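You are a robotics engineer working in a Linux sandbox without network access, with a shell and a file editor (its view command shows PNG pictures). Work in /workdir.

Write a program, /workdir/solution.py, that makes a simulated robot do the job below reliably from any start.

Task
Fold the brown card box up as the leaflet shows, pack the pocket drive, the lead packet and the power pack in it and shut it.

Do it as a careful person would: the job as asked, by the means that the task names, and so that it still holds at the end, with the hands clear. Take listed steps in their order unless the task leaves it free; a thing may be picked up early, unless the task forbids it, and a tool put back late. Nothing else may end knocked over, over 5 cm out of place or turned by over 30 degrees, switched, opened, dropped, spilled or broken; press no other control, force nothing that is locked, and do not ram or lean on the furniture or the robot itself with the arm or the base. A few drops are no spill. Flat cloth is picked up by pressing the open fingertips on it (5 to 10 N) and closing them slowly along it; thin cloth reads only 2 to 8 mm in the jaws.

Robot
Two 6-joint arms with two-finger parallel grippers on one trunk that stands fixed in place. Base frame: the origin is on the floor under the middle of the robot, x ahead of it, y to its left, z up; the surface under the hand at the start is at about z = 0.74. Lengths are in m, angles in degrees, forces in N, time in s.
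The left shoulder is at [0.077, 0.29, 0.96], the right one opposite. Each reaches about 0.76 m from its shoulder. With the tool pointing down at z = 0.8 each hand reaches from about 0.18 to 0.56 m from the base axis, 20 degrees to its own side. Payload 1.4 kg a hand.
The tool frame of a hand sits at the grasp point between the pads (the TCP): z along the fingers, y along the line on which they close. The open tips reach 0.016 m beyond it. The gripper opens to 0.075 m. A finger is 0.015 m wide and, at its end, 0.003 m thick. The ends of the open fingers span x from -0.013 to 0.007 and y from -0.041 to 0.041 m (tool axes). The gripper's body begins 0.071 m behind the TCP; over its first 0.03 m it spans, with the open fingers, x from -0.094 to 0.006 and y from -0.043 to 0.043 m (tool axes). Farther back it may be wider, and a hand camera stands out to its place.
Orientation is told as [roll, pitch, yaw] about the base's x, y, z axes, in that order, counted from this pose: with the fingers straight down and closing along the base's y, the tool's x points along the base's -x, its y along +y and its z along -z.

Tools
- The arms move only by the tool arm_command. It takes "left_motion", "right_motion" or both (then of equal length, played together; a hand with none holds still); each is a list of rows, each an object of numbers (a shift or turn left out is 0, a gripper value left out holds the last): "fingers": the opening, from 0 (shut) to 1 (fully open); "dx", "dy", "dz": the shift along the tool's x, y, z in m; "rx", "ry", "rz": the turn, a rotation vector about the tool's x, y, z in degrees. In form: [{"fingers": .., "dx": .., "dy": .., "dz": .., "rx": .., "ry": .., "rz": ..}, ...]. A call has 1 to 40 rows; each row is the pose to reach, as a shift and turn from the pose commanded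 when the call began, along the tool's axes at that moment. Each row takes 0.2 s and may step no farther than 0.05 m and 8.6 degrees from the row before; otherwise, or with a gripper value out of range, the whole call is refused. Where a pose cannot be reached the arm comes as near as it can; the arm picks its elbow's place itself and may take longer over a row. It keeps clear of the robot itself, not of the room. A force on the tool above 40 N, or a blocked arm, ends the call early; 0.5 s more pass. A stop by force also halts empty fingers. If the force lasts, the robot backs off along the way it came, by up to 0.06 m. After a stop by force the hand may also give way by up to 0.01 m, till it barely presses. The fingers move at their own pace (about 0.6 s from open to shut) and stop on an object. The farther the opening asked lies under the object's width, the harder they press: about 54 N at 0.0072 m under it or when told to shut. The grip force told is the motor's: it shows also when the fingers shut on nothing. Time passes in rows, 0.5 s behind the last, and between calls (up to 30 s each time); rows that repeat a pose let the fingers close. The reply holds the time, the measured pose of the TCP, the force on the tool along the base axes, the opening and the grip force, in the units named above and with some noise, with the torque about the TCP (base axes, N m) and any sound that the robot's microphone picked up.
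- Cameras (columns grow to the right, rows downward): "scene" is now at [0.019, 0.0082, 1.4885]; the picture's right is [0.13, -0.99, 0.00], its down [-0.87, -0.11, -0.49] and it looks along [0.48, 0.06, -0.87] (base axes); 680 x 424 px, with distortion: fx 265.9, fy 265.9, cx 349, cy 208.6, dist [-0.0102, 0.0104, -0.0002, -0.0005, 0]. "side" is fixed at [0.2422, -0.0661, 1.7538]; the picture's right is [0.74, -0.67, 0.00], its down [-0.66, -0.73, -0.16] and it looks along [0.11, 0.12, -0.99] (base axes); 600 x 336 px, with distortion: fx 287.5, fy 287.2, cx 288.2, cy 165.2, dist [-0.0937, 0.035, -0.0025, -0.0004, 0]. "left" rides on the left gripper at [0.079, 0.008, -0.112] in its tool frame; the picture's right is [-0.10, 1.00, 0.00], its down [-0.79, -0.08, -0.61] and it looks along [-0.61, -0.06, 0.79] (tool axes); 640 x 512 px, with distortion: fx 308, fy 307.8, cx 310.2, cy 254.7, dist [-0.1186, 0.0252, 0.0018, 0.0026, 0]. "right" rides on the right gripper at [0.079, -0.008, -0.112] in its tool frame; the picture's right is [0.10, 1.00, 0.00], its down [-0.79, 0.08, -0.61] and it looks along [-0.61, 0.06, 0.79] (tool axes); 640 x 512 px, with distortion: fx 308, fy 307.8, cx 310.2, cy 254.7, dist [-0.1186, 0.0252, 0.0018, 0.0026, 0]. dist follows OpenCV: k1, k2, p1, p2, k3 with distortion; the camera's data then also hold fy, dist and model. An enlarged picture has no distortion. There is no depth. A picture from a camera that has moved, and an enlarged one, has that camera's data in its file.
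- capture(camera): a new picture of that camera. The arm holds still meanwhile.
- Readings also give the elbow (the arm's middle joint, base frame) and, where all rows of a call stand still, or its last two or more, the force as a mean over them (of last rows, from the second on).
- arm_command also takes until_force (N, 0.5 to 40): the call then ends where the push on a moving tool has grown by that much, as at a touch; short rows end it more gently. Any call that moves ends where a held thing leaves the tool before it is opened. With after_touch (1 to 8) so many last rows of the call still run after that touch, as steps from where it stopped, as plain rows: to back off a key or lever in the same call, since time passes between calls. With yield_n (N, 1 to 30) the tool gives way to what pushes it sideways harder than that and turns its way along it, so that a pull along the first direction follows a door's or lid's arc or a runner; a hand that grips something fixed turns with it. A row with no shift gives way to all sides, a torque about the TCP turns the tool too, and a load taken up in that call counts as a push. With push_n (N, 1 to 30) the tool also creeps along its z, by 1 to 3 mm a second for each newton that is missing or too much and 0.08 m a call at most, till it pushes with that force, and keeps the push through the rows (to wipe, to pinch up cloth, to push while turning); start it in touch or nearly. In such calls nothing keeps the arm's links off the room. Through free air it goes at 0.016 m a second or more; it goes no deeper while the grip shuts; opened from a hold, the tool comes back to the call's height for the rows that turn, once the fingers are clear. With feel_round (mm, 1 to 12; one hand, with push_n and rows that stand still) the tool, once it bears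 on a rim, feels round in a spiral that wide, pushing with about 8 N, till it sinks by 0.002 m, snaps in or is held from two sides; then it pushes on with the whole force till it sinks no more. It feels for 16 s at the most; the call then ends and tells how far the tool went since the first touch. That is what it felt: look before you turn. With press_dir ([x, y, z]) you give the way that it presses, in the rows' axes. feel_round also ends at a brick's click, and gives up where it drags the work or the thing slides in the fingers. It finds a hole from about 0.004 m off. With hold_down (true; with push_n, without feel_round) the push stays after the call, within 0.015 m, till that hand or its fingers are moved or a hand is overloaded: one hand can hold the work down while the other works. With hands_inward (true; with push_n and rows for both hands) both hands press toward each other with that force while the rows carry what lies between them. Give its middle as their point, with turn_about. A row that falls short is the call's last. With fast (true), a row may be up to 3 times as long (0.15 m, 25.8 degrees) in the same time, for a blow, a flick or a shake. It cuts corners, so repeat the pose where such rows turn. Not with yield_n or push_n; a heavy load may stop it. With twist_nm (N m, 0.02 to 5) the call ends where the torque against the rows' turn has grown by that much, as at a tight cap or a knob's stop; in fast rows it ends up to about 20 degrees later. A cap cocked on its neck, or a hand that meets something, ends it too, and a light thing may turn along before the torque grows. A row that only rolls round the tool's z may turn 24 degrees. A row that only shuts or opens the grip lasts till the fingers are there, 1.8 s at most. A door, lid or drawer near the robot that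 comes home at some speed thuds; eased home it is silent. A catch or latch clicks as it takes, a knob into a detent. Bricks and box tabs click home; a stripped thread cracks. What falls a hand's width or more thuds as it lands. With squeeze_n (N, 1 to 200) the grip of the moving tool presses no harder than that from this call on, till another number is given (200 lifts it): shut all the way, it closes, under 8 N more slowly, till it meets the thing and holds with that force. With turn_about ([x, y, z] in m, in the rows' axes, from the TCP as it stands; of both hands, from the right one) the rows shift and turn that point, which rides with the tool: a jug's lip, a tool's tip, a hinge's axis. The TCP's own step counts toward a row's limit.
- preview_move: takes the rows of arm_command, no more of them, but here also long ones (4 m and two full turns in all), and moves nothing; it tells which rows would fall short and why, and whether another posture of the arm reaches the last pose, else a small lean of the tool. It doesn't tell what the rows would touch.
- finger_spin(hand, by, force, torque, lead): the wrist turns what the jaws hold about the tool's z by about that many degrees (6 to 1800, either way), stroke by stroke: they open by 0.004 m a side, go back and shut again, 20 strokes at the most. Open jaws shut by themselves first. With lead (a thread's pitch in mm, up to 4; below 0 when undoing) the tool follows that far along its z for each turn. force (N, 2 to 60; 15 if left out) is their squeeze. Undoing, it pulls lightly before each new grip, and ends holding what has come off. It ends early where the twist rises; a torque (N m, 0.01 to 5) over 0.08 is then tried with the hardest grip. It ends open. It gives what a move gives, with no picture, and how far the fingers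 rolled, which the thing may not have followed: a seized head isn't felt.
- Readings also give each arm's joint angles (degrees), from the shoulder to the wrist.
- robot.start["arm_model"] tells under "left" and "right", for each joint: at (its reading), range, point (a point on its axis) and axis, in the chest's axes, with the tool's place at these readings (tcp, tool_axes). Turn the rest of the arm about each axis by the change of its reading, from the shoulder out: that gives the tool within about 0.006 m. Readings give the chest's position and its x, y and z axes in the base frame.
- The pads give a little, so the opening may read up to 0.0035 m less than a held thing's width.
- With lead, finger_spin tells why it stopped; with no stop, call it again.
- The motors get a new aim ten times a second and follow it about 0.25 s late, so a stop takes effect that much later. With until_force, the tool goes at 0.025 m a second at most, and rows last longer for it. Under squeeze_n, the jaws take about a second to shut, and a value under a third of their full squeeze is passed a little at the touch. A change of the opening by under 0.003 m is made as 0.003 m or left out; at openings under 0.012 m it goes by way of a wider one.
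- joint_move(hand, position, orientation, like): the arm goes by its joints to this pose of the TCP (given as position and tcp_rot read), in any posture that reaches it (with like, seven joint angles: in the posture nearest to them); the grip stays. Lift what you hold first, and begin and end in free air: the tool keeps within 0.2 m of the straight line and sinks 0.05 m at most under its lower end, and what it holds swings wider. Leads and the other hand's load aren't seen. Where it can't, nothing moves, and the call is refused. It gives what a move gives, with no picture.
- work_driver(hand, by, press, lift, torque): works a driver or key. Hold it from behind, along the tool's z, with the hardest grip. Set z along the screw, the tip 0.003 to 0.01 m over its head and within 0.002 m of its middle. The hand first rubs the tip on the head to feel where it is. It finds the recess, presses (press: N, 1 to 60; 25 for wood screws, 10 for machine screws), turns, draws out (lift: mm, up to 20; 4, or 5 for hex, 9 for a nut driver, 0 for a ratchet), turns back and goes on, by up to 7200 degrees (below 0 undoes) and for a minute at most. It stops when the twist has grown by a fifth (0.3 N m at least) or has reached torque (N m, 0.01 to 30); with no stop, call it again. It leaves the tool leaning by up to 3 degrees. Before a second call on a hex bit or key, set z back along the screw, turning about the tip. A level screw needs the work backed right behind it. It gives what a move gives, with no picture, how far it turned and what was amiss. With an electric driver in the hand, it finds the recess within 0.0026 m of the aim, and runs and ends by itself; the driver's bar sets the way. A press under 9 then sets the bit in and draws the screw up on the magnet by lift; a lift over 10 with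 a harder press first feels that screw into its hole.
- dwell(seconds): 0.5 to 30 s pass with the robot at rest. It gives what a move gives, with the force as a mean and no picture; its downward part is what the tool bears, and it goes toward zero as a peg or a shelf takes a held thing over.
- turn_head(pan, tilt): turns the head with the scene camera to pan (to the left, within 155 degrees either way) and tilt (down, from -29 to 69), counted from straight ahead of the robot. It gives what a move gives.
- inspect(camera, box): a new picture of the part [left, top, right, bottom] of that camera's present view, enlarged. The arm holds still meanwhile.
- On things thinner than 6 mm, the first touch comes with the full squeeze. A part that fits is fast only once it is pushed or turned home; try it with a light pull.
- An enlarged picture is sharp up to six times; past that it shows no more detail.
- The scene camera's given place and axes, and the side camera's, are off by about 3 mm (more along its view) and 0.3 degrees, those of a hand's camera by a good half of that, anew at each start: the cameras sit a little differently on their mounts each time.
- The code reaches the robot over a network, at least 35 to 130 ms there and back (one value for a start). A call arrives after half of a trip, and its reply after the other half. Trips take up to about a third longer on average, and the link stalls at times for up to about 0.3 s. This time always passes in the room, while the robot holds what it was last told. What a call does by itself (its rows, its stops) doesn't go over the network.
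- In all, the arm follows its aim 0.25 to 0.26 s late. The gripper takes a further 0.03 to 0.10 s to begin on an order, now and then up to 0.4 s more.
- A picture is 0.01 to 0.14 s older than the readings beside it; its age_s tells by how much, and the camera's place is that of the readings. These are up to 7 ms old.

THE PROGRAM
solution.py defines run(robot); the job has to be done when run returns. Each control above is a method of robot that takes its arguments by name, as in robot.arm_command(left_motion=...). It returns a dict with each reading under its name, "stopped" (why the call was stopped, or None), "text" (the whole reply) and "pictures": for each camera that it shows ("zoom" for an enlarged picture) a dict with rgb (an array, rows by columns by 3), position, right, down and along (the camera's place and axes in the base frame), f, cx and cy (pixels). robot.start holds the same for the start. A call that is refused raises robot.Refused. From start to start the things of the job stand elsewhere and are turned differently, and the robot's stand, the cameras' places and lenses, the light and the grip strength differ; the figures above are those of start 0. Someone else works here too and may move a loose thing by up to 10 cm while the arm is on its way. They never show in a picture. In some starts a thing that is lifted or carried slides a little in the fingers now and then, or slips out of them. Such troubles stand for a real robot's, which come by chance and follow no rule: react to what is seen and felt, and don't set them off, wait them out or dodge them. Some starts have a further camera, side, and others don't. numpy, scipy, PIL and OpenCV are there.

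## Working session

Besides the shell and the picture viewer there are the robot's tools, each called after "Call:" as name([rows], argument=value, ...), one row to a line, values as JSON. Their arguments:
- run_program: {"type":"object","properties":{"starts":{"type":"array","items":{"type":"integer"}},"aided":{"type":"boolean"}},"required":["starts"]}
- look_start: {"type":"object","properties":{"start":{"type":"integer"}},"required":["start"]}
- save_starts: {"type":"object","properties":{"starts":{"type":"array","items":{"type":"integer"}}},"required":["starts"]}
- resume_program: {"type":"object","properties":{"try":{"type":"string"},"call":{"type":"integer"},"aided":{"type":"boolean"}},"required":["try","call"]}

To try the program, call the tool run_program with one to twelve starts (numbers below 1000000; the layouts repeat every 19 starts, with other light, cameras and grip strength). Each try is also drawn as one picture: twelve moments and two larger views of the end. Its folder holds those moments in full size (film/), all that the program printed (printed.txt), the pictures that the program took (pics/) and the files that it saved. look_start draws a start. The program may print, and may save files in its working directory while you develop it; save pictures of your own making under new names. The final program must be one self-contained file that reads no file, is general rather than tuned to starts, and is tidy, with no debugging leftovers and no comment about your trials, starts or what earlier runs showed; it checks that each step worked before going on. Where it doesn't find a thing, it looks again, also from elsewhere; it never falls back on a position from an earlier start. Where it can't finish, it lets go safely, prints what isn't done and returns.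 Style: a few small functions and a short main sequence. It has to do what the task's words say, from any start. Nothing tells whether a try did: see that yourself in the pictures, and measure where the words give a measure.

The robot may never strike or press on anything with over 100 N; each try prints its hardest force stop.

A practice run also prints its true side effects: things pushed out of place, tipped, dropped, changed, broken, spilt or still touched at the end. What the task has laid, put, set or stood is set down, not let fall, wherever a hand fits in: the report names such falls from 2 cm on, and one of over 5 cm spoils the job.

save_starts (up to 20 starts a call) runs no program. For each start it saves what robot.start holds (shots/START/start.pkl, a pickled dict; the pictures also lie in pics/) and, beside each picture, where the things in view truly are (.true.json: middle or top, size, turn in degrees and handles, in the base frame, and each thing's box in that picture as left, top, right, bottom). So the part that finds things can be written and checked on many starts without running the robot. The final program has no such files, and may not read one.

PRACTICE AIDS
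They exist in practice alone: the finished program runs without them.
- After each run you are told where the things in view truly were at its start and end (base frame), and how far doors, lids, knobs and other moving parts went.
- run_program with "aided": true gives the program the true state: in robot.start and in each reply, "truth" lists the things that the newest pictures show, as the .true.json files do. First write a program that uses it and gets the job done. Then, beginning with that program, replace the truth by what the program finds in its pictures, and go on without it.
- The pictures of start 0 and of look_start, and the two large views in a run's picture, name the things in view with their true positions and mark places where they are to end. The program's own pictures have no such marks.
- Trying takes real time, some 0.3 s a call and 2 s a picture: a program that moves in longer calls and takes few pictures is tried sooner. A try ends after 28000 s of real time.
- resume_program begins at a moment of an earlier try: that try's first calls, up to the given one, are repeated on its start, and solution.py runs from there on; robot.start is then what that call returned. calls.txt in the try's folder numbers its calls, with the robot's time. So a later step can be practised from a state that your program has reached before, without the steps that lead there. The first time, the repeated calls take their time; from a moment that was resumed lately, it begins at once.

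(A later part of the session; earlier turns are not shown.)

```bash
cd /workdir; cat dev/src/60_main.py; cat solution.py
```

```text
# ---------------------------------------------------------------- the single folds

HANDLE = 'left back ear'


def ear_edges(ear):
    x, s = np.sign(PANELS[ear][3][0])
    tip = np.abs(PANELS[ear][3][:, 0]).max()
    return [((x * tip, s * 0.111), (x, 0)), ((x * tip, s * 0.117), (x, 0)), ((x * (tip - 0.008), s * 0.132), (x * 0.46, s * 0.89))]


def pry_ear(rig, ear, angle):
    pry(rig, 'left', ear, (0.111, 0.1328), (0.46, 0.89), angle)


def fold_ear(rig, ear, angle):
    hand = ear.split()[0]
    side = f'{hand} side'
    states = bending(rig.box, ear, angle, 20)
    states[2:] = [{**state, side: min(state[side], 80)} for state in states[2:]]
    fold(rig, hand, ear, ear_edges(ear), states, 2 if rig.box[side] < 15 else 1.5)


def crease_side(rig, side, angle):
    tip_floor(rig, 'left', HANDLE, [ear_spot(HANDLE)], (side, [(x, -0.113) for x in (0, -0.025, 0.025)]), angle, 1.8)


def fold_side(rig, side, angle):
    edges = [((x, -0.1394), (0, -1)) for x in (0, -0.03, 0.03)]
    fold(rig, 'right', side, edges, bending(rig.box, side, angle, 20), 5.5)


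def crease_front(rig, wall, angle):
    tip_floor(rig, 'left', HANDLE, [ear_spot(HANDLE)], (wall, [(-0.087, -y) for y in (0, 0.025, 0.05)]), angle, 2.5)


def crease_top(rig, _, angle):
    states = [rig.box] + [{**rig.box, **dict(zip(FRONT, (0, top, 12)))} for top in np.linspace(25, angle, 4)]
    fold(rig, 'right', 'inner wall', [((-0.1675, -y), (-1, 0)) for y in (0.06, 0.045)], states, 5,
         held=('front wall', [(-0.087, y) for y in (0, 0.025, 0.04)]), touch=FRONT, sprung=True)


def roll_front(rig, *_):
    roll_over(rig, 'right')


def crease_back(rig, wall, angle):
    tip_floor(rig, 'right', 'right side', [(x, -0.127) for x in (-0.035, -0.015)],
              (wall, [(0.093, y) for y in (0, 0.02, -0.02, 0.04)]), angle, 4, ('right front ear',))


def fold_on_lid(rig, panel, angle):
    s = np.sign(PANELS[panel][1][1])
    edges = ([((0.2894, y), (1, 0)) for y in (0, 0.05, -0.05)] if panel == 'flap'
             else [((x, 0.1266 * s), (0, s)) for x in (0.19, 0.22)])
    states = [rig.box] + bending({**rig.box, 'back wall': 0, 'lid': 0, panel: max(rig.box[panel], 55)}, panel, angle, 20)
    spots = [(0.17, 0), (0.15, 0.04), (0.15, -0.04)] if panel == 'flap' else [(0.185, 0), (0.185, -0.04 * s), (0.15, 0), (0.22, 0)]
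    fold(rig, 'right' if s < 0 else 'left', panel, edges, states, 9, held=('lid', spots), sprung=True)


def raise_back(rig, wall, angle):
    states = through(rig.box, (wall, 'lid'), *[(a, a / 9) for a in np.linspace(30, angle, 5)])
    fold(rig, 'left', 'lid', [((0.2537, y), (1, 0)) for y in (0, 0.04, -0.04)], states, 2, 2, touch=('flap',))


def shut_lid(rig, *_):
    shut(rig, 'left')


# ---------------------------------------------------------------- room on the mat

def work_place(rig, wish):
    """The pose for the box nearest to a wish (x, y, yaw) that keeps it on the mat and off the leaflet."""
    near, far, right, left = rig.mat
    x, y, yaw = wish
    corners = card_corners({**rig.box, 'floor': flat_pose(0, 0, yaw)})
    x = min(max(x, near + (0.06 if latched(rig.box) else 0.12)), far - corners[..., 0].max() - 0.02)
    return flat_pose(x, y + (0.4 if latched(rig.box) else 0.9) * (right + left) / 2, yaw)


def gap(block, blocks):
    """The least distance on the table between a thing's outline and some blocks."""
    frame, half = block
    points = carry(frame, list(itertools.product(*(np.linspace(-h, h, 5) for h in half[:2]), [0])))
    return min(block_distance(points, other).min() for other in blocks)


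def spots_aside(rig, name):
    """Free spots at the mat's edge for a thing that is in the way: near on the left, far on the right."""
    near, far, right, left = rig.mat
    (frame, half), work = rig.things[name], work_place(rig, FOR_FRONT)[0, 3]
    others = [block for other, block in rig.things.items() if other != name]
    on_left = frame[1, 3] > (right + left) / 2
    behind = any((other[1, 3] > (right + left) / 2) == on_left and other[0, 3] < frame[0, 3] for other, _ in others)
    x = (max(work - 0.09, near + 0.04, 0.28) if on_left else min(work + 0.065, far - 0.195)) + 0.12 * behind
    shifts = 0, 0.01, -0.01, 0.02, -0.02, -0.04, (frame[0, 3] - x) / 2
    spots = [flat_pose(x + shift, left - 0.003 if on_left else right + 0.003, 0) for shift in shifts]
    corners = carry(inv(spots[0]), block_corners([(frame, half)])[0])
    if (np.abs(corners[:, :2]) < half[:2] + (0.043, 0.02)).all() and not any(gap((frame, half), [other]) < 0.012 for other in others):
        return []
    return [spot for spot in spots if gap((spot, half), others + list(panel_blocks(rig.box).values())) > 0.012]


def make_room(rig):
    """Set the things at the mat's edges, out of the card's way."""
    for name in sorted(THINGS, key=lambda name: -rig.things[name][0][0, 3]) * 3:
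        spots = spots_aside(rig, name)
        if spots and not attempt(rig, move_thing, name, spots):
            find_things(rig, *THINGS)


def fits(rig, place):
    """Whether the box can slide to this place and stay on the mat, clear of the things and the leaflet."""
    near, far, right, left = rig.mat
    loose = [block for name, block in rig.things.items() if name not in rig.packed]
    for way, margin in [(place, 0.025)] + [(way, 0.005) for way in way_to(rig.place, place)[1:-1]]:
        blocks = panel_blocks({**rig.box, 'floor': way}).values()
        corners = block_corners(blocks).reshape(-1, 3)
        if (corners[:, 0].max() > far - margin / 2 or corners[:, 1].min() < right - 0.02 or corners[:, 1].max() > left + 0.02
                or any(gap((shifted(frame, -Z * half[2]), half), blocks) < margin for frame, half in loose)):
            return False
    return place[0, 3] > near + (0.055 if latched(rig.box) else 0.1)


def places_near(rig, wish):
    """Yield free places for the box and their distance from the wish in strides: its own if near, then the nearest."""
    stride, ideal = np.array([0.025, 0.03, 13]), work_place(rig, wish)
    ideal, now = (np.r_[place[:2, 3], yaw_of(place)] for place in (ideal, rig.place))
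    if np.linalg.norm((now - ideal) / stride) < 2.1:
        yield rig.place, np.linalg.norm((now - ideal) / stride)
    for steps in sorted(itertools.product(range(-3, 4), range(-4, 5), range(-4, 5)), key=np.linalg.norm):
        place = flat_pose(*(ideal + stride * steps))
        if fits(rig, place):
            yield place, np.linalg.norm(steps)


def handles(box):
    """The hands, panels and spots by which the box can be slid."""
    if latched(box):
        return [(hand, f'{side} side', [(x, 0.127 * SIGN[side]) for x in (0.03, 0, -0.03)]) for hand in HANDS for side in HANDS]
    return [(hand, HANDLE, [ear_spot(HANDLE)]) for hand in HANDS]


def bring_box(rig, wish, action, *arguments):
    """Slide the box to a place near the wish at which the hands can do an action."""
    least, slide = np.inf, None
    for rank, (place, distance) in enumerate(itertools.islice(places_near(rig, wish), 70)):
        if least < 50 + 4 * rank:
            break
        effort = Rehearsal(rig, place).effort_of(action, *arguments) + 4 * distance
        if place is rig.place:
            least = effort - 15
        elif effort < least:
            drag, handle = min((Rehearsal(rig, rig.place).effort_of(slide_box, *handle, place), handle) for handle in handles(rig.box))
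            if effort + 0.2 * drag < least:
                least, slide = effort + 0.2 * drag, (*handle, place)
    if slide:
        TRACE('bring', rank, slide[3][:2, 3] * 1e3, yaw_of(slide[3]))
        slide_box(rig, *slide)
        observe(rig)


# ---------------------------------------------------------------- the job

# Where the box's floor best lies for each part of the job: x, y and yaw.
FOR_SIDES, FOR_FRONT = (0.385, 0, 4), (0.385, -0.02, 53)
FOR_WINGS, FOR_FLAP, FOR_LID = (0.28, -0.06, 20), (0.3, -0.09, 53), (0.385, -0.03, 48)

# Each step's crease, the angle that it has to keep, the box's place, the action and how far that bends it.
TRAY_STEPS = [(HANDLE, 9, None, pry_ear, 65), (HANDLE, 75, None, fold_ear, 160),
              ('right side', 12, FOR_SIDES, crease_side, 52), ('right side', 75, FOR_SIDES, fold_side, 148),
              ('right back ear', 72, FOR_SIDES, fold_ear, 145), ('right front ear', 66, FOR_SIDES, fold_ear, 128),
              ('left side', 40, FOR_SIDES, raise_side, 92), ('left front ear', 84, FOR_SIDES, fold_ear, 155),
              ('front wall', 10, FOR_FRONT, crease_front, 48), ('wall top', 20, FOR_FRONT, crease_top, 70),
              ('inner wall', 85, FOR_FRONT, roll_front, 90)]
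LID_STEPS = [('back wall', 10, FOR_WINGS, crease_back, 52),
             ('left wing', 83, FOR_WINGS, fold_on_lid, 152), ('right wing', 83, FOR_WINGS, fold_on_lid, 152),
             ('flap', 55, FOR_FLAP, fold_on_lid, 124), ('back wall', 28, FOR_LID, raise_back, 90)]
SHUT_STEPS = [('lid', 85, FOR_LID, shut_lid, 90)]

# Where each thing lies in the box.
SLOTS = {'lead packet': (0.008, 0.056), 'pocket drive': (0.008, -0.05), 'power pack': (0.005, 0.006)}


def attempt(rig, action, *arguments):
    """Do an action; if it goes wrong, take the hands clear and say so."""
    try:
        action(rig, *arguments)
        return True
    except (Setback, rig.robot.Refused) as trouble:
        print('Setback:', trouble)
        back_off(rig)
        return False


def outcomes_of(crease):
    """The ways in which the box may have changed after a step at this crease."""
    if crease == 'inner wall':
        return [{}, TRAY, *({'left side': 52, 'right side': 83, 'right front ear': 77, **dict(zip(FRONT, angles))}
                            for angles in itertools.product((25, 37, 49), (36, 48), (10, 25, 40, 55)))]
    if crease == 'lid':
        return [{}, {'back wall': 89, 'lid': 91, 'flap': 88},
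                *({'back wall': wall, 'lid': lid} for wall in (40, 50, 60, 88) for lid in range(0, 81, 8))]
    return [{crease: angle} for angle in range(0, 112, 3)]


def take_step(rig, wish, action, *arguments):
    if wish:
        bring_box(rig, wish, action, *arguments)
    action(rig, *arguments)


def work_through(rig, steps):
    """Take each step until its crease keeps its angle, and go back to any that comes undone."""
    tries, passed = [0] * len(steps), 0
    while True:
        open_steps = [k for k, (crease, least, *_) in enumerate(steps) if rig.box[crease] < least * (0.6 if k < passed else 1)]
        if not open_steps:
            return
        k = open_steps[0]
        crease, _, wish, action, angle = steps[k]
        if tries[k] == 4:
            raise Setback(f'the {crease} does not stay folded')
        TRACE('step', rig, crease, action.__name__, tries[k])
        attempt(rig, take_step, wish, action, crease, angle + 5 * tries[k])
        observe(rig, outcomes_of(crease))
        tries[k], passed = tries[k] + 1, max(passed, k)


def lay_in(rig, name):
    move_thing(rig, name, [rig.place @ flat_pose(*SLOTS[name], 0, CARD)], into_box=True)


def inside(rig, name):
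    corners = carry(inv(rig.place), block_corners([rig.things[name]])[0])
    return corners[:, 0].min() > -0.054 and (np.abs(corners[:, :2]) < (0.072, 0.089)).all()


def pack(rig, name):
    """Lay a thing in the box and see that it is there."""
    for _ in range(5):
        find_things(rig, name)
        if inside(rig, name):
            return rig.packed.add(name)
        TRACE('step', rig, name, 'pack', _)
        attempt(rig, take_step, FOR_LID, lay_in, name)
        observe(rig)
    raise Setback(f'the {name} is not in the box')


def learn_hands(rig):
    """Calibrate both hands on the blank, which has to stay where it is meanwhile."""
    place = rig.place
    for hand in HANDS:
        calibrate(rig, hand)
    observe(rig)
    if np.linalg.norm(mismatch(rig.place, place) * (1, 1, 1, 0, 0, 0.2)) > 0.004:
        raise Setback('the box has moved')


def prepare(rig):
    for hand in HANDS:
        rig.jump(hand, rig.arms[hand].joints_for(rest_pose(hand)))
    for _ in range(3):
        find_table(rig)
        find_things(rig, *THINGS)
        if attempt(rig, learn_hands):
            return
    raise Setback('the hands cannot be calibrated')


def do_job(rig):
    prepare(rig)
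    make_room(rig)
    work_through(rig, TRAY_STEPS)
    work_through(rig, LID_STEPS)
    for name in SLOTS:
        pack(rig, name)
    work_through(rig, SHUT_STEPS)


def not_done(rig):
    """What is left of the job, in words."""
    box = rig.box or flat_box(np.eye(4))
    unfolded = dict.fromkeys(crease for crease, least, *_ in TRAY_STEPS + LID_STEPS if box[crease] < least)
    return ([f'fold the {crease}' for crease in unfolded] + [f'pack the {name}' for name in SLOTS if name not in rig.packed]
            + ['shut the lid'])


def run(robot):
    rig = Rig(robot)
    if attempt(rig, do_job):
        print('The box is folded, packed and shut.')
    else:
        print('Not done:', ', '.join(not_done(rig)))
import os; os.environ['OMP_NUM_THREADS']='1'
import sys,contextlib; sys.path.insert(0,'/workdir/dev')
from aid import *
def run(robot):
    with open('log.txt','w',buffering=1) as f, contextlib.redirect_stdout(f):
        rig=begin(robot,keep=True)
        ok=attempt(rig,do_job); save(rig)
    print('RESULT',ok,'' if ok else not_done(rig)[:1],'clicks',rig.clicks,[l[9:70].strip() for l in open('log.txt') if l.startswith('Setback')])
```

```bash
cd /workdir; cat dev/src/50_skills.py | sed -n 1,360p
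```

```text
# ---------------------------------------------------------------- handling the card

ABOVE = 0.07
FLEX = 0.0002  # m per N that the fingertips give way unseen by the joints
PINCH = np.array([0, 0, 0.005])
SKEWS = -20, -10, 0, 10, 20


def TRACE(*a):
    pass


def rest_pose(hand):
    return pose(turn(Z, -SIGN[hand] * 62) @ turn(Y, -33) @ DOWN, (0.3, SIGN[hand] * 0.28, 1.03))


def park(rig, *hands):
    for hand in hands:
        travel(rig, hand, rest_pose(hand))
    rig.play()
    for hand in rig.adrift.intersection(hands):
        rig.jump(hand, rig.aim[hand])


def back_off(rig):
    """Let go of everything and take both hands up and away, even if they are stopped on the way."""
    for _ in range(3):
        rig.queue, rig.adrift = {hand: [] for hand in HANDS}, set(HANDS)
        with contextlib.suppress(Setback, rig.robot.Refused):
            for width, hand in sorted(((rig.reading[f'{hand}_width'], hand) for hand in HANDS), reverse=True):
                tool = rig.tool(hand)
                if np.linalg.norm(mismatch(tool, rest_pose(hand))[:3]) > 0.03:
                    rig.add(hand, tool, 0.008)
                    rig.stay(hand, 4, MAX_OPENING if width > 0.005 else 0.014)
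                    rig.add(hand, raised(tool @ pose(place=-0.04 * Z), 0.02), 0.015)
                    rig.align()
            return park(rig, *HANDS)


def finger_point(opening, side):
    """The end of one finger's pad, in the tool frame."""
    return TIP + np.multiply.outer(side * opening / 2, Y)


def set_on(tools, height, opening=0.0):
    """The poses moved up or down until the fingers' lowest point is at that height."""
    finger = hand_balls(opening)[:FINGER_BALLS]
    lowest = (carry(tools, finger[:, :3])[..., 2] - finger[:, 3]).min(-1)
    return pose(place=np.multiply.outer(height - lowest, Z)) @ tools


def raised(tools, height=ABOVE):
    return shifted(tools, Z * height)


def bending(box, crease, angle, step=15):
    """States from a crease's present angle on to the given one."""
    return [{**box, crease: a} for a in np.linspace(box[crease], angle, int(abs(angle - box[crease]) / step) + 2)]


def through(box, creases, *stages):
    """States from the present one through stages, each with an angle for every crease named."""
    now = [box[crease] for crease in creases]
    return [box] + [{**box, **dict(zip(creases, np.maximum(now, stage)))} for stage in stages]


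def frames_of(panel, states):
    return np.array([panel_frames(state)[panel] for state in states])


def follow(rig, hand, path, forces, points=TIP, openings=None, stride=3):
    """Follow a path against about these forces, learning from the lag how hard to push."""
    arm, extra, last = rig.arms[hand], 0 * Z, len(path) - 1
    points = np.broadcast_to(points, (len(path), 3))
    for k in list(range(len(path))) + [last]:
        force, point = forces[k] + extra, points[k]
        rig.add(hand, shifted(path[k], force * FLEX), 0.008, None if openings is None else openings[k], force, point)
        if (last - k) % stride == 0:
            rig.play()
            lag = carry(path[k], point) - carry(rig.tool(hand), point) + force * FLEX
            levers = arm.levers(rig.joints(hand), point)
            give = levers.T @ (levers / STIFFNESS[:, None]) + np.eye(3) * 0.0005
            extra = extra + 0.9 * np.linalg.solve(give, lag)
            extra *= min(1, (1.5 + 0.4 * np.linalg.norm(forces[k])) / np.linalg.norm(extra))
            TRACE('push', k, lag @ rig.place[:3, :3] * 1e3, force @ rig.place[:3, :3], rig.reading[f'{hand}_width'] * 1e3)
            if np.linalg.norm(lag) > 0.02:
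                raise Setback(f'something blocks the {hand} hand')


def plan_hold(rig, hand, panel, spots, others, states):
    """A pose in which the shut fingers press a panel down at one of the spots, clear of `others`."""
    grid, up = orientations(45)
    frame = panel_frames(states[-1])[panel]
    middles = carry(frame, [(*spot, CARD / 2) for spot in spots])
    tools = np.concatenate([set_on(pose(grid, middle, TIP), middle[2] + CARD / 2) for middle in middles])
    touch = FRONT + ('left front ear', 'right front ear') if panel == 'wall top' else (panel,)
    taste = np.concatenate([0.5 * degrees_between(up, Z) + 8 * rank for rank in range(len(spots))])
    states = states[:1] + states[3:]
    paths = np.stack([raised(tools)] + [tools] * (len(states) - 1), 1)
    for index, cost in itertools.islice(ranked(rig, hand, paths, taste, 0, states, touch, others), 40):
        if allowed(rig, hand, [tools[index]], 25):
            return tools[index], cost
    return None, np.inf


def holding(hand, panel='floor', x=0.0):
    """The panel and the spots on it where the other hand may hold the box down for this one."""
    return panel, [(x, -SIGN[hand] * y) for y in (0, 0.025, 0.05)]


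def choose_with_hold(rig, hand, paths, taste, opening, states, touch, held, others=None, load=0):
    """The best path for one hand together with a pose in which the other holds the box down."""
    best, hold, least, tried = None, None, np.inf, []
    for index, cost in ranked(rig, hand, paths, taste, opening, states, touch, others):
        if cost + 10 > least or len(tried) > 7:
            break
        if (all((paths[index, 1, :3, :3] * rotation).sum() < 2.9 for rotation in tried)
                and allowed(rig, hand, paths[index, -2:0:-2], load)):
            tried.append(paths[index, 1, :3, :3])
            tool, extra = (plan_hold(rig, OTHER[hand], *held, swept(rig, hand, paths[index], opening), states)
                           if held else (None, 0))
            if cost + extra < least:
                best, hold, least = index, tool, cost + extra
    if best is None:
        raise Setback(f'the hands have no clear way to the {touch[0]}')
    rig.effort = max(rig.effort, least)
    TRACE('plan', rig, hand, touch[0], least, paths[best], hold)
    return best, hold


def line_up(rig, hand, start, opening, hold, force=22):
    """Bring one hand to the start of its path while the other presses the box down."""
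    travel(rig, OTHER[hand], raised(hold), 0)
    travel(rig, hand, start, opening)
    if force:
        press(rig, OTHER[hand], hold, force)


def press(rig, hand, hold, force=22):
    rig.add(hand, raised(hold, 0.008), 0.02)
    rig.add(hand, [raised(hold, 0.001), hold], 0.004, force=[0 * Z, -force * Z])
    rig.stay(OTHER[hand], len(rig.queue[hand]) - len(rig.queue[OTHER[hand]]) - 5)


def lift_off(rig, hand, hold):
    rig.align()
    rig.add(hand, hold, 0.01)
    rig.add(hand, raised(hold), 0.025)


def plan_pry(rig, hand, ear, spot, normal, angle):
    """The path on which the lowest corner of one pad leans on a flat ear's edge and lifts it by friction."""
    opening, outward = 0.04, rig.place[:3, :3] @ unit((*normal, 0))
    along = np.cross(outward, Z)
    states = [{**rig.box, ear: a} for a in [0] * 3 + list(np.linspace(0, angle, 7))]
    frames = frames_of(ear, states)
    paths, taste, points = [], [], []
    for side, lean, tilt, sense in itertools.product((1, -1), (7, 15), range(10, 46, 5), (1, -1)):
        rotation = (turn(Z, -12 * sense) @ turn(along, -lean) @ turn(outward, tilt * sense)
                    @ np.array([-side * along, side * outward, -Z]).T)
        point = finger_point(opening, side) - X * 0.005 * np.sign(rotation[2, 0])
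        edge = carry(frames, (*spot, 0.0))
        edge[:3] += np.outer((0.007, 0.007, 0.005), outward) + np.outer((ABOVE, 0.007, 0), Z)
        paths.append(np.concatenate([pose(rotation, edge, point), [pose(rotation, edge[-1] + outward * 0.025, point)]]))
        taste.append(0.6 * abs(tilt - 15) + 3 * (lean - 7))
        points.append(point)
    paths = np.array(paths)
    paths = np.concatenate([paths, raised(paths[:, -1:], 0.04)], 1)
    best, hold = choose_with_hold(rig, hand, paths, np.array(taste), opening, states + [rig.box] * 2, (ear,), holding(hand))
    return paths[best], hold, points[best], frames[:, :3, :3] @ unit((*normal, 0)), frames[:, :3, 2]


def pry(rig, hand, ear, spot, normal, angle):
    """Lift a flat ear by its edge; if the pad slips off early, set it on again with another push."""
    path, hold, point, outward, upward = plan_pry(rig, hand, ear, spot, normal, angle)
    line_up(rig, hand, path[0], 0.04, hold)
    for push in 7.5, 9, 6, 10:
        rig.add(hand, path[1], 0.02)
        rig.play()
        rig.add(OTHER[hand], hold, 0.002, force=0.5 * push * outward[3] - 22 * Z)
        rig.add(hand, path[[2, 3, 3, 3, 3, 3]], 0.008, point=point,
                force=-np.outer((0, 0.5, 1, 1, 1, 1), push * outward[3]) - np.outer((3, 3, 3, 2, 1, 0.5), Z))
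        forces = np.array([[0.5], [1.1]] + [[1.5]] * 4) * upward[4:] - np.linspace(push, 7, 6)[:, None] * outward[4:]
        rig.add(hand, path[4], 0.003, point=point, force=forces[0])
        rig.add(hand, path[5:7], 0.006, point=point, force=forces[1:3])
        rig.play()
        lag = np.linalg.norm(carry(rig.tool(hand), point) - carry(path[6], point))
        TRACE('pry', push, lag * 1e3)
        if lag < 0.011:
            rig.add(hand, path[7:10], 0.006, point=point, force=forces[3:])
            rig.stay(hand, 2)
            break
        rig.add(hand, raised(path[1], 0.02), 0.02)
    rig.add(hand, path[10:], 0.02)
    lift_off(rig, OTHER[hand], hold)
    park(rig, hand, OTHER[hand])


def overlap(panel, frame, tools):
    """How far each ball of the shut fingers reaches through a panel from below, and how far from its crease."""
    _, point, axis, outline = PANELS[panel]
    finger, rim = hand_balls(0)[:FINGER_BALLS], ConvexHull(outline).equations
    local, radii = carry(inv(frame) @ tools, finger[:, :3]), finger[:, 3]
    beyond = np.maximum((local[..., :2] @ rim[:, :2].T + rim[:, 2]).max(-1), 0)
    depths = np.where(beyond < radii, local[..., 2] + np.sqrt(np.abs(radii ** 2 - beyond ** 2)), -0.01)
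    return depths, np.abs((local - point) @ np.cross(axis, Z))


def deepest(panel, frame, poses, count):
    """For each candidate, the greatest share from 0 to 1 at which its pose stays clear under a panel."""
    shares = np.zeros(count)
    for step in 0.5 ** np.arange(1, 6):
        shares += step * (overlap(panel, frame, poses(shares + step))[0].max(-1) < 0.0005)
    return shares


def under_edge(panel, frame, rotations, edge, outward, depth=0.011):
    """Poses with the fingertips hooked under a panel's edge, how steeply they stand to it, and their lever."""
    def hooked(shares):
        slopes = np.radians(128 * (1 - shares))
        reach = np.outer(np.cos(slopes), outward) + np.outer(np.sin(slopes), Z)
        tools = pose(rotations, carry(frame, np.r_[edge, 0] - depth * reach), TIP)
        tools[:, 2, 3] = np.maximum(tools[:, 2, 3], set_on(tools, TABLE + 0.0015)[:, 2, 3])
        return tools

    shares = deepest(panel, frame, hooked, len(rotations))
    tools = hooked(shares)
    depths, levers = overlap(panel, frame, tools)
    lever = np.where(depths > depths.max(-1, keepdims=True) - 0.002, levers, 1).min(-1)
    return tools, np.where(carry(inv(frame) @ tools, TIP)[:, 2] < 0, 128 * (1 - shares), 180), lever


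def under_raised(panel, frame, floor, rotations, edge, outward):
    """Poses with the fingertips on the table under a raised panel, and how far under it they get (0 to 1)."""
    def planted(shares):
        return set_on(pose(rotations, carry(floor, np.r_[edge, 0] - np.outer(shares, 0.02 * outward)), TIP), TABLE + 0.0015)

    shares = deepest(panel, frame, planted, len(rotations))
    return planted(shares), shares


def plan_fold(rig, hand, panel, edges, states, held, touch, sprung):
    """The path on which the shut fingers get under a panel at one of the edges and push it through the states."""
    grid, up = orientations()
    frames, paths, taste, pushes = frames_of(panel, states), [], [], []
    for edge, outward in edges:
        outward = unit((*outward, 0))
        near = (up @ frames[0, :3, :3] @ outward > -0.4) & (rig.arms[hand].inverse(
            pose(grid, carry(frames[0], (*edge, 0)), TIP))[1] > 0)
        steps, slopes, levers = map(np.array, zip(*(under_edge(panel, frame, grid[near], edge, outward) for frame in frames)))
        cost = 0.3 * degrees_between(up[near], Z) + 0.006 * (slopes ** 2).mean(0) + 2 / np.maximum(levers.min(0), 0.01)
        if sprung:
            steps[0], shares = under_raised(panel, frames[0], rig.place, grid[near], edge, outward)
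            cost += np.where(shares > 0.4, 60 * (1 - shares), np.inf)
        outside = shifted(steps[0], (0.018 + 0.012 * sprung) * unit(frames[0, :3, :3] @ (outward - Z * (not sprung)) * (1, 1, 0)))
        away = shifted(steps[-1], -0.018 * frames[-1, :3, 2])
        paths.append(np.stack([raised(outside), outside, *steps, away, raised(away)], 1))
        taste.append(np.where((slopes[0] > 105) | (slopes[1:].max(0) > 95), np.inf, cost))
        pushes.append(frames[:, :3, 2] - np.clip(slopes.T / 40 - 1, 0, 1)[..., None] * (frames[:, :3, :3] @ outward))
    paths, states = np.concatenate(paths), states[:1] * 2 + states + states[-1:] * 2
    best, hold = choose_with_hold(rig, hand, paths, np.concatenate(taste) - 45, 0, states, (panel, *touch), held)
    return paths[best], hold, np.concatenate(pushes)[best]


def fold(rig, hand, panel, edges, states, force, dwell=4, held=None, touch=(), sprung=False):
    """Push a panel through the states, at last with that force, and let the crease set."""
    path, hold, pushes = plan_fold(rig, hand, panel, edges, states, held or holding(hand), touch, sprung)
    line_up(rig, hand, path[0], 0, hold, 0 if sprung else 22)
    rig.add(hand, path[1], 0.02)
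    rig.add(hand, path[2], 0.008)
    if sprung:
        rig.add(hand, raised(path[2], -0.003), 0.003, force=-8 * Z)
        rig.align()
        high, flat = frames_of(held[0], states[:2])
        rig.add(OTHER[hand], pose(hold[:3, :3], carry(high @ inv(flat) @ hold, TIP) + 0.006 * Z, TIP), 0.02)
        rig.add(OTHER[hand], raised(hold, 0.008), 0.007)
        press(rig, OTHER[hand], hold)
        rig.align()
    follow(rig, hand, path[3:-2], pushes[1:] * force * np.linspace(0.4, 1, len(pushes) - 1)[:, None])
    rig.wait(dwell)
    rig.add(hand, path[-2], 0.008)
    rig.add(hand, path[-1], 0.02)
    lift_off(rig, OTHER[hand], hold)
    park(rig, hand, OTHER[hand])


def plan_pinch(rig, hand, panel, spots, states, held=None, swing=0, skews=(0,), touch=(), others=None, load=0):
    """The path on which the fingers pinch a panel and take it through the states.

    Where the panel swings round the line of the pinch, the hand follows only a part of that turn."""
    frames, paths, taste = frames_of(panel, states), [], []
    for (rank, spot), flip, skew, slip in itertools.product(enumerate(spots), (90, -90), skews,
                                                            (0.4, 0.6, 0.8) if swing else (0,)):
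        turns = np.add.outer(np.arange(0.0, 360, 10), np.linspace(0, -slip * swing, len(states)))
        rotations = (frames[:, :3, :3] @ turn(PANELS[panel][2], skew)
                     @ turn(Z, turns.ravel()).reshape(*turns.shape, 3, 3) @ turn(X, flip))
        tools = pose(rotations, carry(frames, (*spot, CARD / 2)), PINCH)[rotations[..., 2, 2].max(1) < -0.4]
        backed = tools[:, [0, -1]] @ pose(place=-0.05 * Z)
        paths.append(np.concatenate([backed[:, :1], tools, backed[:, 1:]], 1))
        taste.append(0.5 * degrees_between(-tools[..., :3, 2], Z).mean(1) + abs(skew) + 20 * slip + 5 * rank)
    paths = np.concatenate(paths)
    states = states[:1] + states + states[-1:]
    best, hold = choose_with_hold(rig, hand, paths, np.concatenate(taste), 0.025, states, (panel, *touch), held, others, load)
    return paths[best], hold


def take_hold(rig, hand, path, squeeze):
    rig.add(hand, path[1], 0.015)
    rig.align()
    rig.stay(hand, 4, 0)
    rig.play(squeeze_n=squeeze)


def let_go(rig, hand, tool):
    rig.add(hand, tool, 0.008)
    rig.stay(hand, 3, 0.025)
    rig.add(hand, tool @ pose(place=-0.05 * Z), 0.02)


def directions(path, point=PINCH):
    return unit(np.gradient(carry(path, point), axis=0))


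def ear_spot(ear):
    return np.sign(PANELS[ear][3][0]) * (0.1036, 0.123)


def raise_side(rig, side, angle):
    """Pinch a side's upright back ear and swing the side up by it."""
    hand = side.split()[0]
    ear = f'{hand} back ear'
    states = bending({**rig.box, ear: 90}, side, angle, 12)
    swing = SIGN[hand] * (rig.box[side] - angle)
    path, hold = plan_pinch(rig, hand, ear, [ear_spot(ear)], states, holding(hand), swing, SKEWS)
    line_up(rig, hand, path[0], 0.025, hold)
    take_hold(rig, hand, path, 10)
    forces = directions(path[1:-1]) * np.linspace(4, 3 + angle / 15, len(states))[:, None]
    follow(rig, hand, path[2:-1], forces[1:], PINCH)
    rig.wait(4)
    rig.add(hand, path[-2:-4:-1], 0.008)
    let_go(rig, hand, path[max(len(path) - 5, 1)])
    lift_off(rig, OTHER[hand], hold)
    park(rig, hand, OTHER[hand])


def way_to(start, goal):
    """Level poses from one to another, close enough together to be checked."""
    change = inv(start) @ goal
    count = int(max(abs(yaw_of(change)) / 15, np.linalg.norm(change[:3, 3]) / 0.03)) + 2
    return [start @ flat_pose(*change[:2, 3] * s, yaw_of(change) * s, 0) for s in np.linspace(0, 1, count)]


def slide_box(rig, hand, panel, spots, goal):
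    """Pinch an upright panel and slide the whole box by it."""
    states = [{**rig.box, 'floor': place} for place in way_to(rig.place, goal)]
    path, _ = plan_pinch(rig, hand, panel, spots, states, skews=SKEWS)
    travel(rig, hand, path[0], 0.025)
    take_hold(rig, hand, path, 30)
    rig.add(hand, path[2:-1], 0.012)
    rig.stay(hand, 2)
```

```bash
cd /workdir; cat dev/src/50_skills.py | sed -n 360,680p
```

```text
    rig.stay(hand, 2)
    let_go(rig, hand, path[-2])
    rig.set_box(states[-1])
    park(rig, hand)


def tip_floor(rig, hand, panel, spots, held, angle, force, touch=()):
    """Bend a flat wall's crease: one hand presses that wall down, the other swings the floor up."""
    wall = held[0]
    states = [{**state, 'floor': rig.place @ hinge(wall, -state[wall])}
              for state in bending({**rig.box, wall: 0}, wall, angle, 10)]
    swing = SIGN[hand] * angle * wall.endswith('side') + np.sign(PANELS[panel][1][1]) * angle * (wall == 'back wall')
    path, hold = plan_pinch(rig, hand, panel, spots, states, held, -swing, SKEWS, touch)
    line_up(rig, hand, path[0], 0.025, hold)
    take_hold(rig, hand, path, 18)
    forces = directions(path[1:-1]) * force * np.linspace(0.4, 1, len(states))[:, None]
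    follow(rig, hand, path[2:-1], forces[1:], PINCH)
    rig.wait(3)
    half = len(states) // 2 + 1
    rig.add(hand, path[-2:half - 1:-1], 0.012)
    lift_off(rig, OTHER[hand], hold)
    rig.align()
    rig.add(hand, path[half:0:-1], 0.012)
    let_go(rig, hand, path[1])
    park(rig, hand, OTHER[hand])


# Stages of the roll: the three front creases' angles, the push backward and upward, and how far from
# its crease the inner wall is pushed (mm; 0 is at its edge, less is the opening while the near finger pushes).
ROLL = np.array([(6, 33, 2, 0, 0, 0), (20, 42, 6, 2, 1, 0), (42, 54, 8, 3, 0.5, 0), (58, 62, 9, 3.5, -1.5, 0),
                 (74, 68, 10, 3, -3, 0), (88, 72, 10, 2, -5, 29), (90, 78, 16, 1, -6, 30), (90, 80, 32, 0, -6, 31),
                 (90, 82, 48, 0, -4, 34), (90, 84, 60, 0, -2, 42)])


def roll_stages(box):
    """The stages of the roll; a wall that is curled already is first stood up by the near finger."""
    wall, top, inner = (box[crease] for crease in FRONT)
    if top + inner < 75:
        return ROLL
    standing_up = [(angle, top, inner, 3 + angle / 20, 0, -70) for angle in np.linspace(wall, 90, 3)]
    return np.r_[standing_up, [(90, top, inner, 7, 0, -44), (90, top + 10, inner, 4, -4, 30)],
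                 ROLL[ROLL[:, 1:3].sum(1) > min(top + inner + 15, 140)]]


def plan_roll(rig, hand, stages):
    """The path on which the far finger rolls the inner wall over while the near one backs the front wall."""
    states = [{**rig.box, **dict(zip(FRONT, angles))} for angles in stages[:, :3]]
    sides, tilts, leans = np.array(list(itertools.product((1, -1), (25, 15), range(-10, 21, 5)))).T
    steps, openings, y = [], [], 0.028 * SIGN[hand]
    for state, angle, lever in zip(states, stages[:, :3].sum(1), stages[:, 5] / 1000):
        frames, share = panel_frames(state), 1.4 if lever < 0 else np.interp(angle, (90, 170, 190, 234), (0.5, 1, 1, 0))
        rotations = rig.place[:3, :3] @ turn(X, -SIGN[hand] * leans) @ turn(Y, -tilts * share) @ turn(Z, -90 * sides) @ DOWN
        ahead = rotations[:, :, 1] * sides[:, None]
        if lever < 0:
            tips = pose(rotations, carry(frames['front wall'], (-0.109, y, 0)) - lever * ahead, TIP)
            openings.append(np.full(len(tips), -lever))
        else:
            tips = (pose(rotations, carry(frames['inner wall'], (-0.1238 - lever, y, -0.001)), TIP) if lever
                    else under_edge('inner wall', frames['inner wall'], rotations, (-0.1645, y), -X, 0.015)[0])
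            wall = carry(frames['front wall'], (-0.1165, 0, 0))
            behind = (carry(tips, TIP) - wall) @ rig.place[:3, 0] + np.interp(angle, (160, 180), (0.008, 0))
            openings.append(np.maximum(behind / (ahead @ rig.place[:3, 0]) * (angle > 135), 0.013))
        steps.append(shifted(tips, -ahead * openings[-1][:, None] / 2))
    outside = shifted(steps[0], -0.014 * rig.place[:3, 0])
    home = set_on(pose(rotations, carry(rig.place, (-0.07, y, 0)), TIP), TABLE + 0.006)
    paths = np.stack([raised(outside, 0.04), outside, *steps[1:], home, raised(home)], 1)
    best, _ = choose_with_hold(rig, hand, paths, 2 * np.abs(leans - 10) + (25 - tilts) * (3 if stages[0, 5] else 1), 0.03, states[:1] + states + states[-1:] * 2,
                               (*FRONT, 'floor', 'left front ear', 'right front ear'), None, load=5)
    openings = np.array(openings)[:, best]
    return paths[best], openings, finger_point(openings, sides[best])


def plan_seat(rig, hand, others):
    """A pose in which the shut fingertips lie across the top of the rolled wall."""
    spots, yaws, leans, tilts = np.array(list(itertools.product(
        (0.04, 0.055, 0.07, 0.085), range(0, 360, 90), range(0, 51, 10), range(-20, 21, 10)))).T
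    rotations = rig.place[:3, :3] @ turn(X, -SIGN[hand] * leans) @ turn(Y, tilts) @ turn(Z, yaws) @ DOWN
    tools = set_on(pose(rotations, carry(rig.place, -0.067 * X + np.outer(spots, SIGN[hand] * Y)), TIP), TABLE + 0.0455)
    taste = 0.8 * leans + np.abs(tilts) + 100 * spots + 10 * (yaws % 180 > 0)
    best, _ = choose_with_hold(rig, hand, np.stack([raised(tools, 0.03), tools, tools], 1), taste, 0, [{**rig.box, **TRAY}] * 3,
                               (*FRONT, f'{hand} front ear', f'{hand} side'), None, others, 18)
    return tools[best]


def plan_upright(rig, hand, which, box, others):
    """The path on which a hand pinches a side's back ear and presses that side upright by it."""
    side, ear = f'{which} side', f'{which} back ear'
    states = bending({**box, ear: 90}, side, 93, 12)
    return plan_pinch(rig, hand, ear, [ear_spot(ear)], states, None, SIGN[which] * (box[side] - 93), SKEWS,
                      others=others, load=18)[0]


def press_upright(rig, hand, path, force=18):
    travel(rig, hand, path[0], 0.025)
    take_hold(rig, hand, path, 25)
    rig.add(hand, path[2:-1], 0.008, force=np.outer(np.linspace(3, 7, len(path) - 3), -Z), point=PINCH)
    rig.add(hand, shifted(path[-2], -force * FLEX * Z), 0.005, force=-force * Z, point=PINCH)
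    rig.play()


def bear_down(rig, hand, tool, *forces):
    for force in forces:
        rig.add(hand, tool, 0.004, force=-force * Z)
    rig.stay(hand, 2)
    rig.align()


def seat_tabs(rig, hand, seat):
    """Press on the rolled wall while the hand round it lets it go and squeezes it again, until the tabs click."""
    presser, clicks = OTHER[hand], rig.clicks
    travel(rig, presser, raised(seat, 0.03), 0)
    rig.add(presser, raised(seat, 0.005), 0.012)
    for _ in range(3):
        bear_down(rig, presser, seat, 0, 8, 15)
        rig.stay(hand, 4, 0.016)
        rig.align()
        bear_down(rig, presser, seat, 10, 6, 3, 10, 18)
        rig.play()
        TRACE('rolled', rig.reading[f'{hand}_width'] * 1e3, rig.clicks)
        if rig.clicks > clicks:
            return
        bear_down(rig, presser, seat, 12)
        rig.stay(hand, 6, 0)
        rig.play()
        TRACE('rolled', rig.reading[f'{hand}_width'] * 1e3, rig.clicks)


def roll_over(rig, hand):
    """Roll the front wall over the ears while the other hand keeps its side upright, and seat its tabs."""
    holder, stages = OTHER[hand], roll_stages(rig.box)
    path, openings, points = plan_roll(rig, hand, stages)
    hold = plan_upright(rig, holder, holder, rig.box, swept(rig, hand, path, 0.03))
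    seat = plan_seat(rig, holder, swept(rig, hand, path[-2], 0.016))
    press_upright(rig, holder, hold)
    TRACE('push', 'held')
    travel(rig, hand, path[0], openings[0])
    rig.add(hand, path[1], 0.012)
    follow(rig, hand, path[2:-2], stages[1:, 3:5] @ rig.place[:3, (0, 2)].T, points[1:], openings[1:], 1)
    rig.add(hand, path[-2], 0.005, 0.012)
    for rise in 0, 0.001, 0.003, 0.005, 0.005:
        rig.add(hand, raised(path[-2], rise))
        rig.stay(hand, 7, 0)
        rig.play(squeeze_n=50)
        TRACE('rolled', rig.reading[f'{hand}_width'] * 1e3, rig.clicks)
        if rig.reading[f'{hand}_width'] < 0.012:
            break
    else:
        raise Setback('something is caught in the front wall')
    rig.set_box({**rig.box, **TRAY})
    let_go(rig, holder, hold[-2])
    felt = rig.place[:3, 0] * (carry(inv(rig.place) @ rig.tool(hand), TIP)[0] + 0.0705) * 0.7
    seat_tabs(rig, hand, shifted(seat, felt))
    lift_off(rig, holder, shifted(seat, felt))
    travel(rig, holder, rest_pose(holder))
    rig.stay(hand, 8)
    rig.add(hand, path[-1], 0.015, 0.025)
    rig.stay(hand, 2, 0)
    top = shifted(set_on(path[-2], TABLE + 0.0451), felt + 0.003 * rig.place[:3, 0])
    press(rig, hand, top, 25)
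    rig.stay(hand, 3)
    rig.add(hand, [top, raised(top)], 0.015)
    park(rig, hand)


# Stages of shutting: the angles of back wall, lid and flap, the push backward and upward, the hand's lean
# backward, how far from the lid's edge the far finger pushes and the opening (mm).
SHUT = np.array([(0, 0, 0, 0, 0, 25, 18, 70), (65, 7, 0, -1.2, 0.6, 20, 22, 70), (80, 9, 0, -1.5, 0, 15, 28, 70),
                 (90, 12, 0, -2, -0.5, 12, 34, 70), (90, 28, 0, -2, -1, 10, 38, 74), (90, 44, 0, -1.7, -1.7, 8, 40, 74),
                 (90, 58, 0, -1.5, -2, 0, 42, 74), (90, 70, 0, -1.3, -2.2, -14, 42, 74), (90, 70, 90, 2, -2, -15, 42, 52),
                 (90, 70, 110, 1.5, -2, -16, 42, 41), (90, 75, 108, 1, -2.5, -18, 42, 42), (90, 79, 104, 1, -3, -17, 42, 43),
                 (90, 80, 95, 0, -5, -2, 42, 48), (90, 81, 95, 0, -5, 0, 42, 74), (90, 89, 90, 0, -7, 0, 40, 74)])


def plan_shut(rig, hand):
    """The path on which the far finger swings the lid down and the near one tucks the flap in."""
    states = through(rig.box, ('back wall', 'lid', 'flap'), *SHUT[1:, :3])
    sides, across, leans = np.array(list(itertools.product((1, -1), (0, 0.02, 0.04), range(-10, 41, 10)))).T
    steps = []
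    for state, (*_, tilt, depth, opening) in zip(states, SHUT):
        rotations = rig.place[:3, :3] @ turn(Y, tilt) @ turn(X, -SIGN[hand] * leans) @ turn(Z, -90 * sides) @ DOWN
        slant = np.radians(max(90 - tilt - state['back wall'] - state['lid'], 0))
        tips = np.array([0.2537, 0, 0]) - depth / 1000 * np.array([np.cos(slant), 0, np.sin(slant)]) + np.outer(across, SIGN[hand] * Y)
        steps.append(pose(rotations, carry(panel_frames(state)['lid'], tips), finger_point(opening / 1000, sides)))
    outside = shifted(steps[0], 0.015 * rig.place[:3, 0])
    paths = np.stack([raised(outside), outside, *steps[1:], raised(steps[-1])], 1)
    best, hold = choose_with_hold(rig, hand, paths, 0.4 * np.abs(leans) + 500 * across, 0.074, states[:1] + states + states[-1:],
                                  ('lid', 'flap', *FRONT, 'left front ear', 'right front ear'),
                                  ('wall top', [(-0.119, -SIGN[hand] * y) for y in (0.086, 0.075, 0.05)]))
    return paths[best], hold, finger_point(SHUT[:, 7] / 1000, sides[best])


def shut(rig, hand):
    path, hold, points = plan_shut(rig, hand)
    line_up(rig, hand, path[0], 0.07, hold, 25)
    rig.add(hand, path[1], 0.015)
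    rig.play(squeeze_n=40)
    TRACE('push', 'held')
    follow(rig, hand, path[2:-1], SHUT[1:, 3:5] @ rig.place[:3, (0, 2)].T, points[1:], SHUT[1:, 7] / 1000, 1)
    rig.add(hand, path[-2], 0.005)
    rig.add(hand, path[-1], 0.012)
    lift_off(rig, OTHER[hand], hold)
    park(rig, hand, OTHER[hand])


# ---------------------------------------------------------------- handling the things

def plan_carry(rig, name, goals, lift):
    """The hand, the grip's width and the tool poses to take a thing up and set it down at one of the goals."""
    frame, half = rig.things[name]
    paths, taste, widths = [], [], []
    for yaw, pitch in itertools.product(range(0, 360, 90), range(-50, 51, 5)):
        width = 2 * half[0 if yaw % 180 else 1]
        if width < MAX_OPENING - 0.012:
            grasp = set_on(frame @ pose(turn(Z, yaw) @ turn(Y, pitch) @ DOWN, point=(0, 0, 0.008)), TABLE + 0.006)
            for (rank, goal), half_turn in itertools.product(enumerate(goals), (0, 180)):
                drop = goal @ pose(turn(Z, half_turn), Z * half[2]) @ inv(frame) @ grasp
                paths.append([raised(grasp), grasp, raised(grasp, lift), raised(drop, lift), drop, raised(drop)])
                swing = np.degrees(np.linalg.norm(mismatch(drop, grasp)[3:]))
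                taste.append(0.8 * abs(pitch) + 0.1 * swing + 3 * rank + 1000 * (width - 2 * half[1]))
                widths.append(width)
    paths, plans = np.array(paths), []
    for hand, width in itertools.product(HANDS, set(widths)):
        choices = ranked(rig, hand, paths, np.where(np.array(widths) == width, taste, np.inf), width + 0.005,
                         touch=(name, 'left side', 'right side'))
        plans += [(cost, hand, width, paths[best]) for best, cost in itertools.islice(choices, 1)]
    if not plans:
        raise Setback(f'no hand has a clear way to the {name}')
    cost, *plan = min(plans, key=lambda plan: plan[0])
    rig.effort = max(rig.effort, cost)
    TRACE('plan', rig, plan[0], name, cost, plan[2][2:], None)
    return plan


def look_down(rig, hand, name, expected):
    """See a thing from close above; return the motion that takes it from where it was expected."""
    frame, score = spot_thing(take_view(rig, hand, square(expected, 0.09, 0.03)), name, expected, 0.02, 16)
    TRACE('thing', rig, name, hand, score, frame, expected)
    if score < THINGS[name][1] or np.linalg.norm(frame[:3, 3] - expected[:3, 3]) > 0.015:
        raise Setback(f'the {name} has moved')
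    return frame @ inv(expected)


def lower(rig, hand, tool):
    """Go down to a pose in stages, and no farther than to anything in the way."""
    for height in 0.028, 0.018, 0.008, 0:
        if rig.tool(hand)[2, 3] > tool[2, 3] + height + 0.004 or not height:
            rig.add(hand, raised(tool, height), 0.012)
            rig.play()
            if height and rig.tool(hand)[2, 3] > tool[2, 3] + height + 0.004:
                raise Setback(f'something is under the {hand} hand')


def holds(rig, hand, width):
    return abs(rig.reading[f'{hand}_width'] - width) < 0.006


def take_up(rig, hand, name, width, path):
    """Grip a thing at the start of a path, which is corrected by what the hand sees on the way."""
    travel(rig, hand, path[0], min(width + 0.025, MAX_OPENING))
    for height in ABOVE, 0.03:
        rig.add(hand, raised(path[1], height), 0.015)
        rig.play()
        change = look_down(rig, hand, name, footing(rig, name))
        path[:3] = change @ path[:3]
        note_thing(rig, name, change @ footing(rig, name))
    lower(rig, hand, path[1])
    rig.stay(hand, 5, 0)
    rig.play(squeeze_n=12)
    TRACE('grip', name, width * 1e3, rig.reading[f'{hand}_width'] * 1e3)


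def carry_over(rig, hand, name, width, path, into_box):
    """Carry a gripped thing down to its goal, allowing for its slide in the fingers and the box's on the mat."""
    in_hand, place = inv(path[1]) @ footing(rig, name), rig.place
    for tool in path[2:4]:
        if holds(rig, hand, width):
            rig.add(hand, tool, 0.02)
            rig.play()
    if not holds(rig, hand, width):
        raise Setback(f'the {name} is not in the fingers')
    goal = path[4] @ in_hand
    slide = inv(path[3]) @ look_down(rig, hand, name, path[3] @ in_hand) @ path[3]
    if into_box:
        observe(rig)
        goal = rig.place @ inv(place) @ goal
        if np.linalg.norm(mismatch(rig.place, place) * (1, 1, 1, 0, 0, 0.1)) > 0.025:
            raise Setback('the box has moved')
    tool = goal @ inv(slide @ in_hand)
    rig.add(hand, raised(tool, path[3][2, 3] - tool[2, 3]), 0.012)
    lower(rig, hand, tool)
    note_thing(rig, name, goal)
    return tool


def set_down(rig, hand, tool, width):
    rig.add(hand, tool, 0.012)
    rig.stay(hand, 1)
    rig.stay(hand, 4, width + 0.006)
    rig.add(hand, raised(tool), 0.02)
    park(rig, hand)


def move_thing(rig, name, goals, into_box=False):
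    """Take a thing up and set it down at a goal; if it can't get there, put it back."""
    hand, width, path = plan_carry(rig, name, goals, 0.056 if into_box else 0.015)
    take_up(rig, hand, name, width, path)
    try:
        tool = carry_over(rig, hand, name, width, path, into_box)
    except Setback:
        if holds(rig, hand, width):
            now = rig.tool(hand)
            rig.add(hand, [raised(now, path[2][2, 3] - now[2, 3]), path[2]], 0.015)
            set_down(rig, hand, path[1], width)
        raise
    set_down(rig, hand, tool, width)
```

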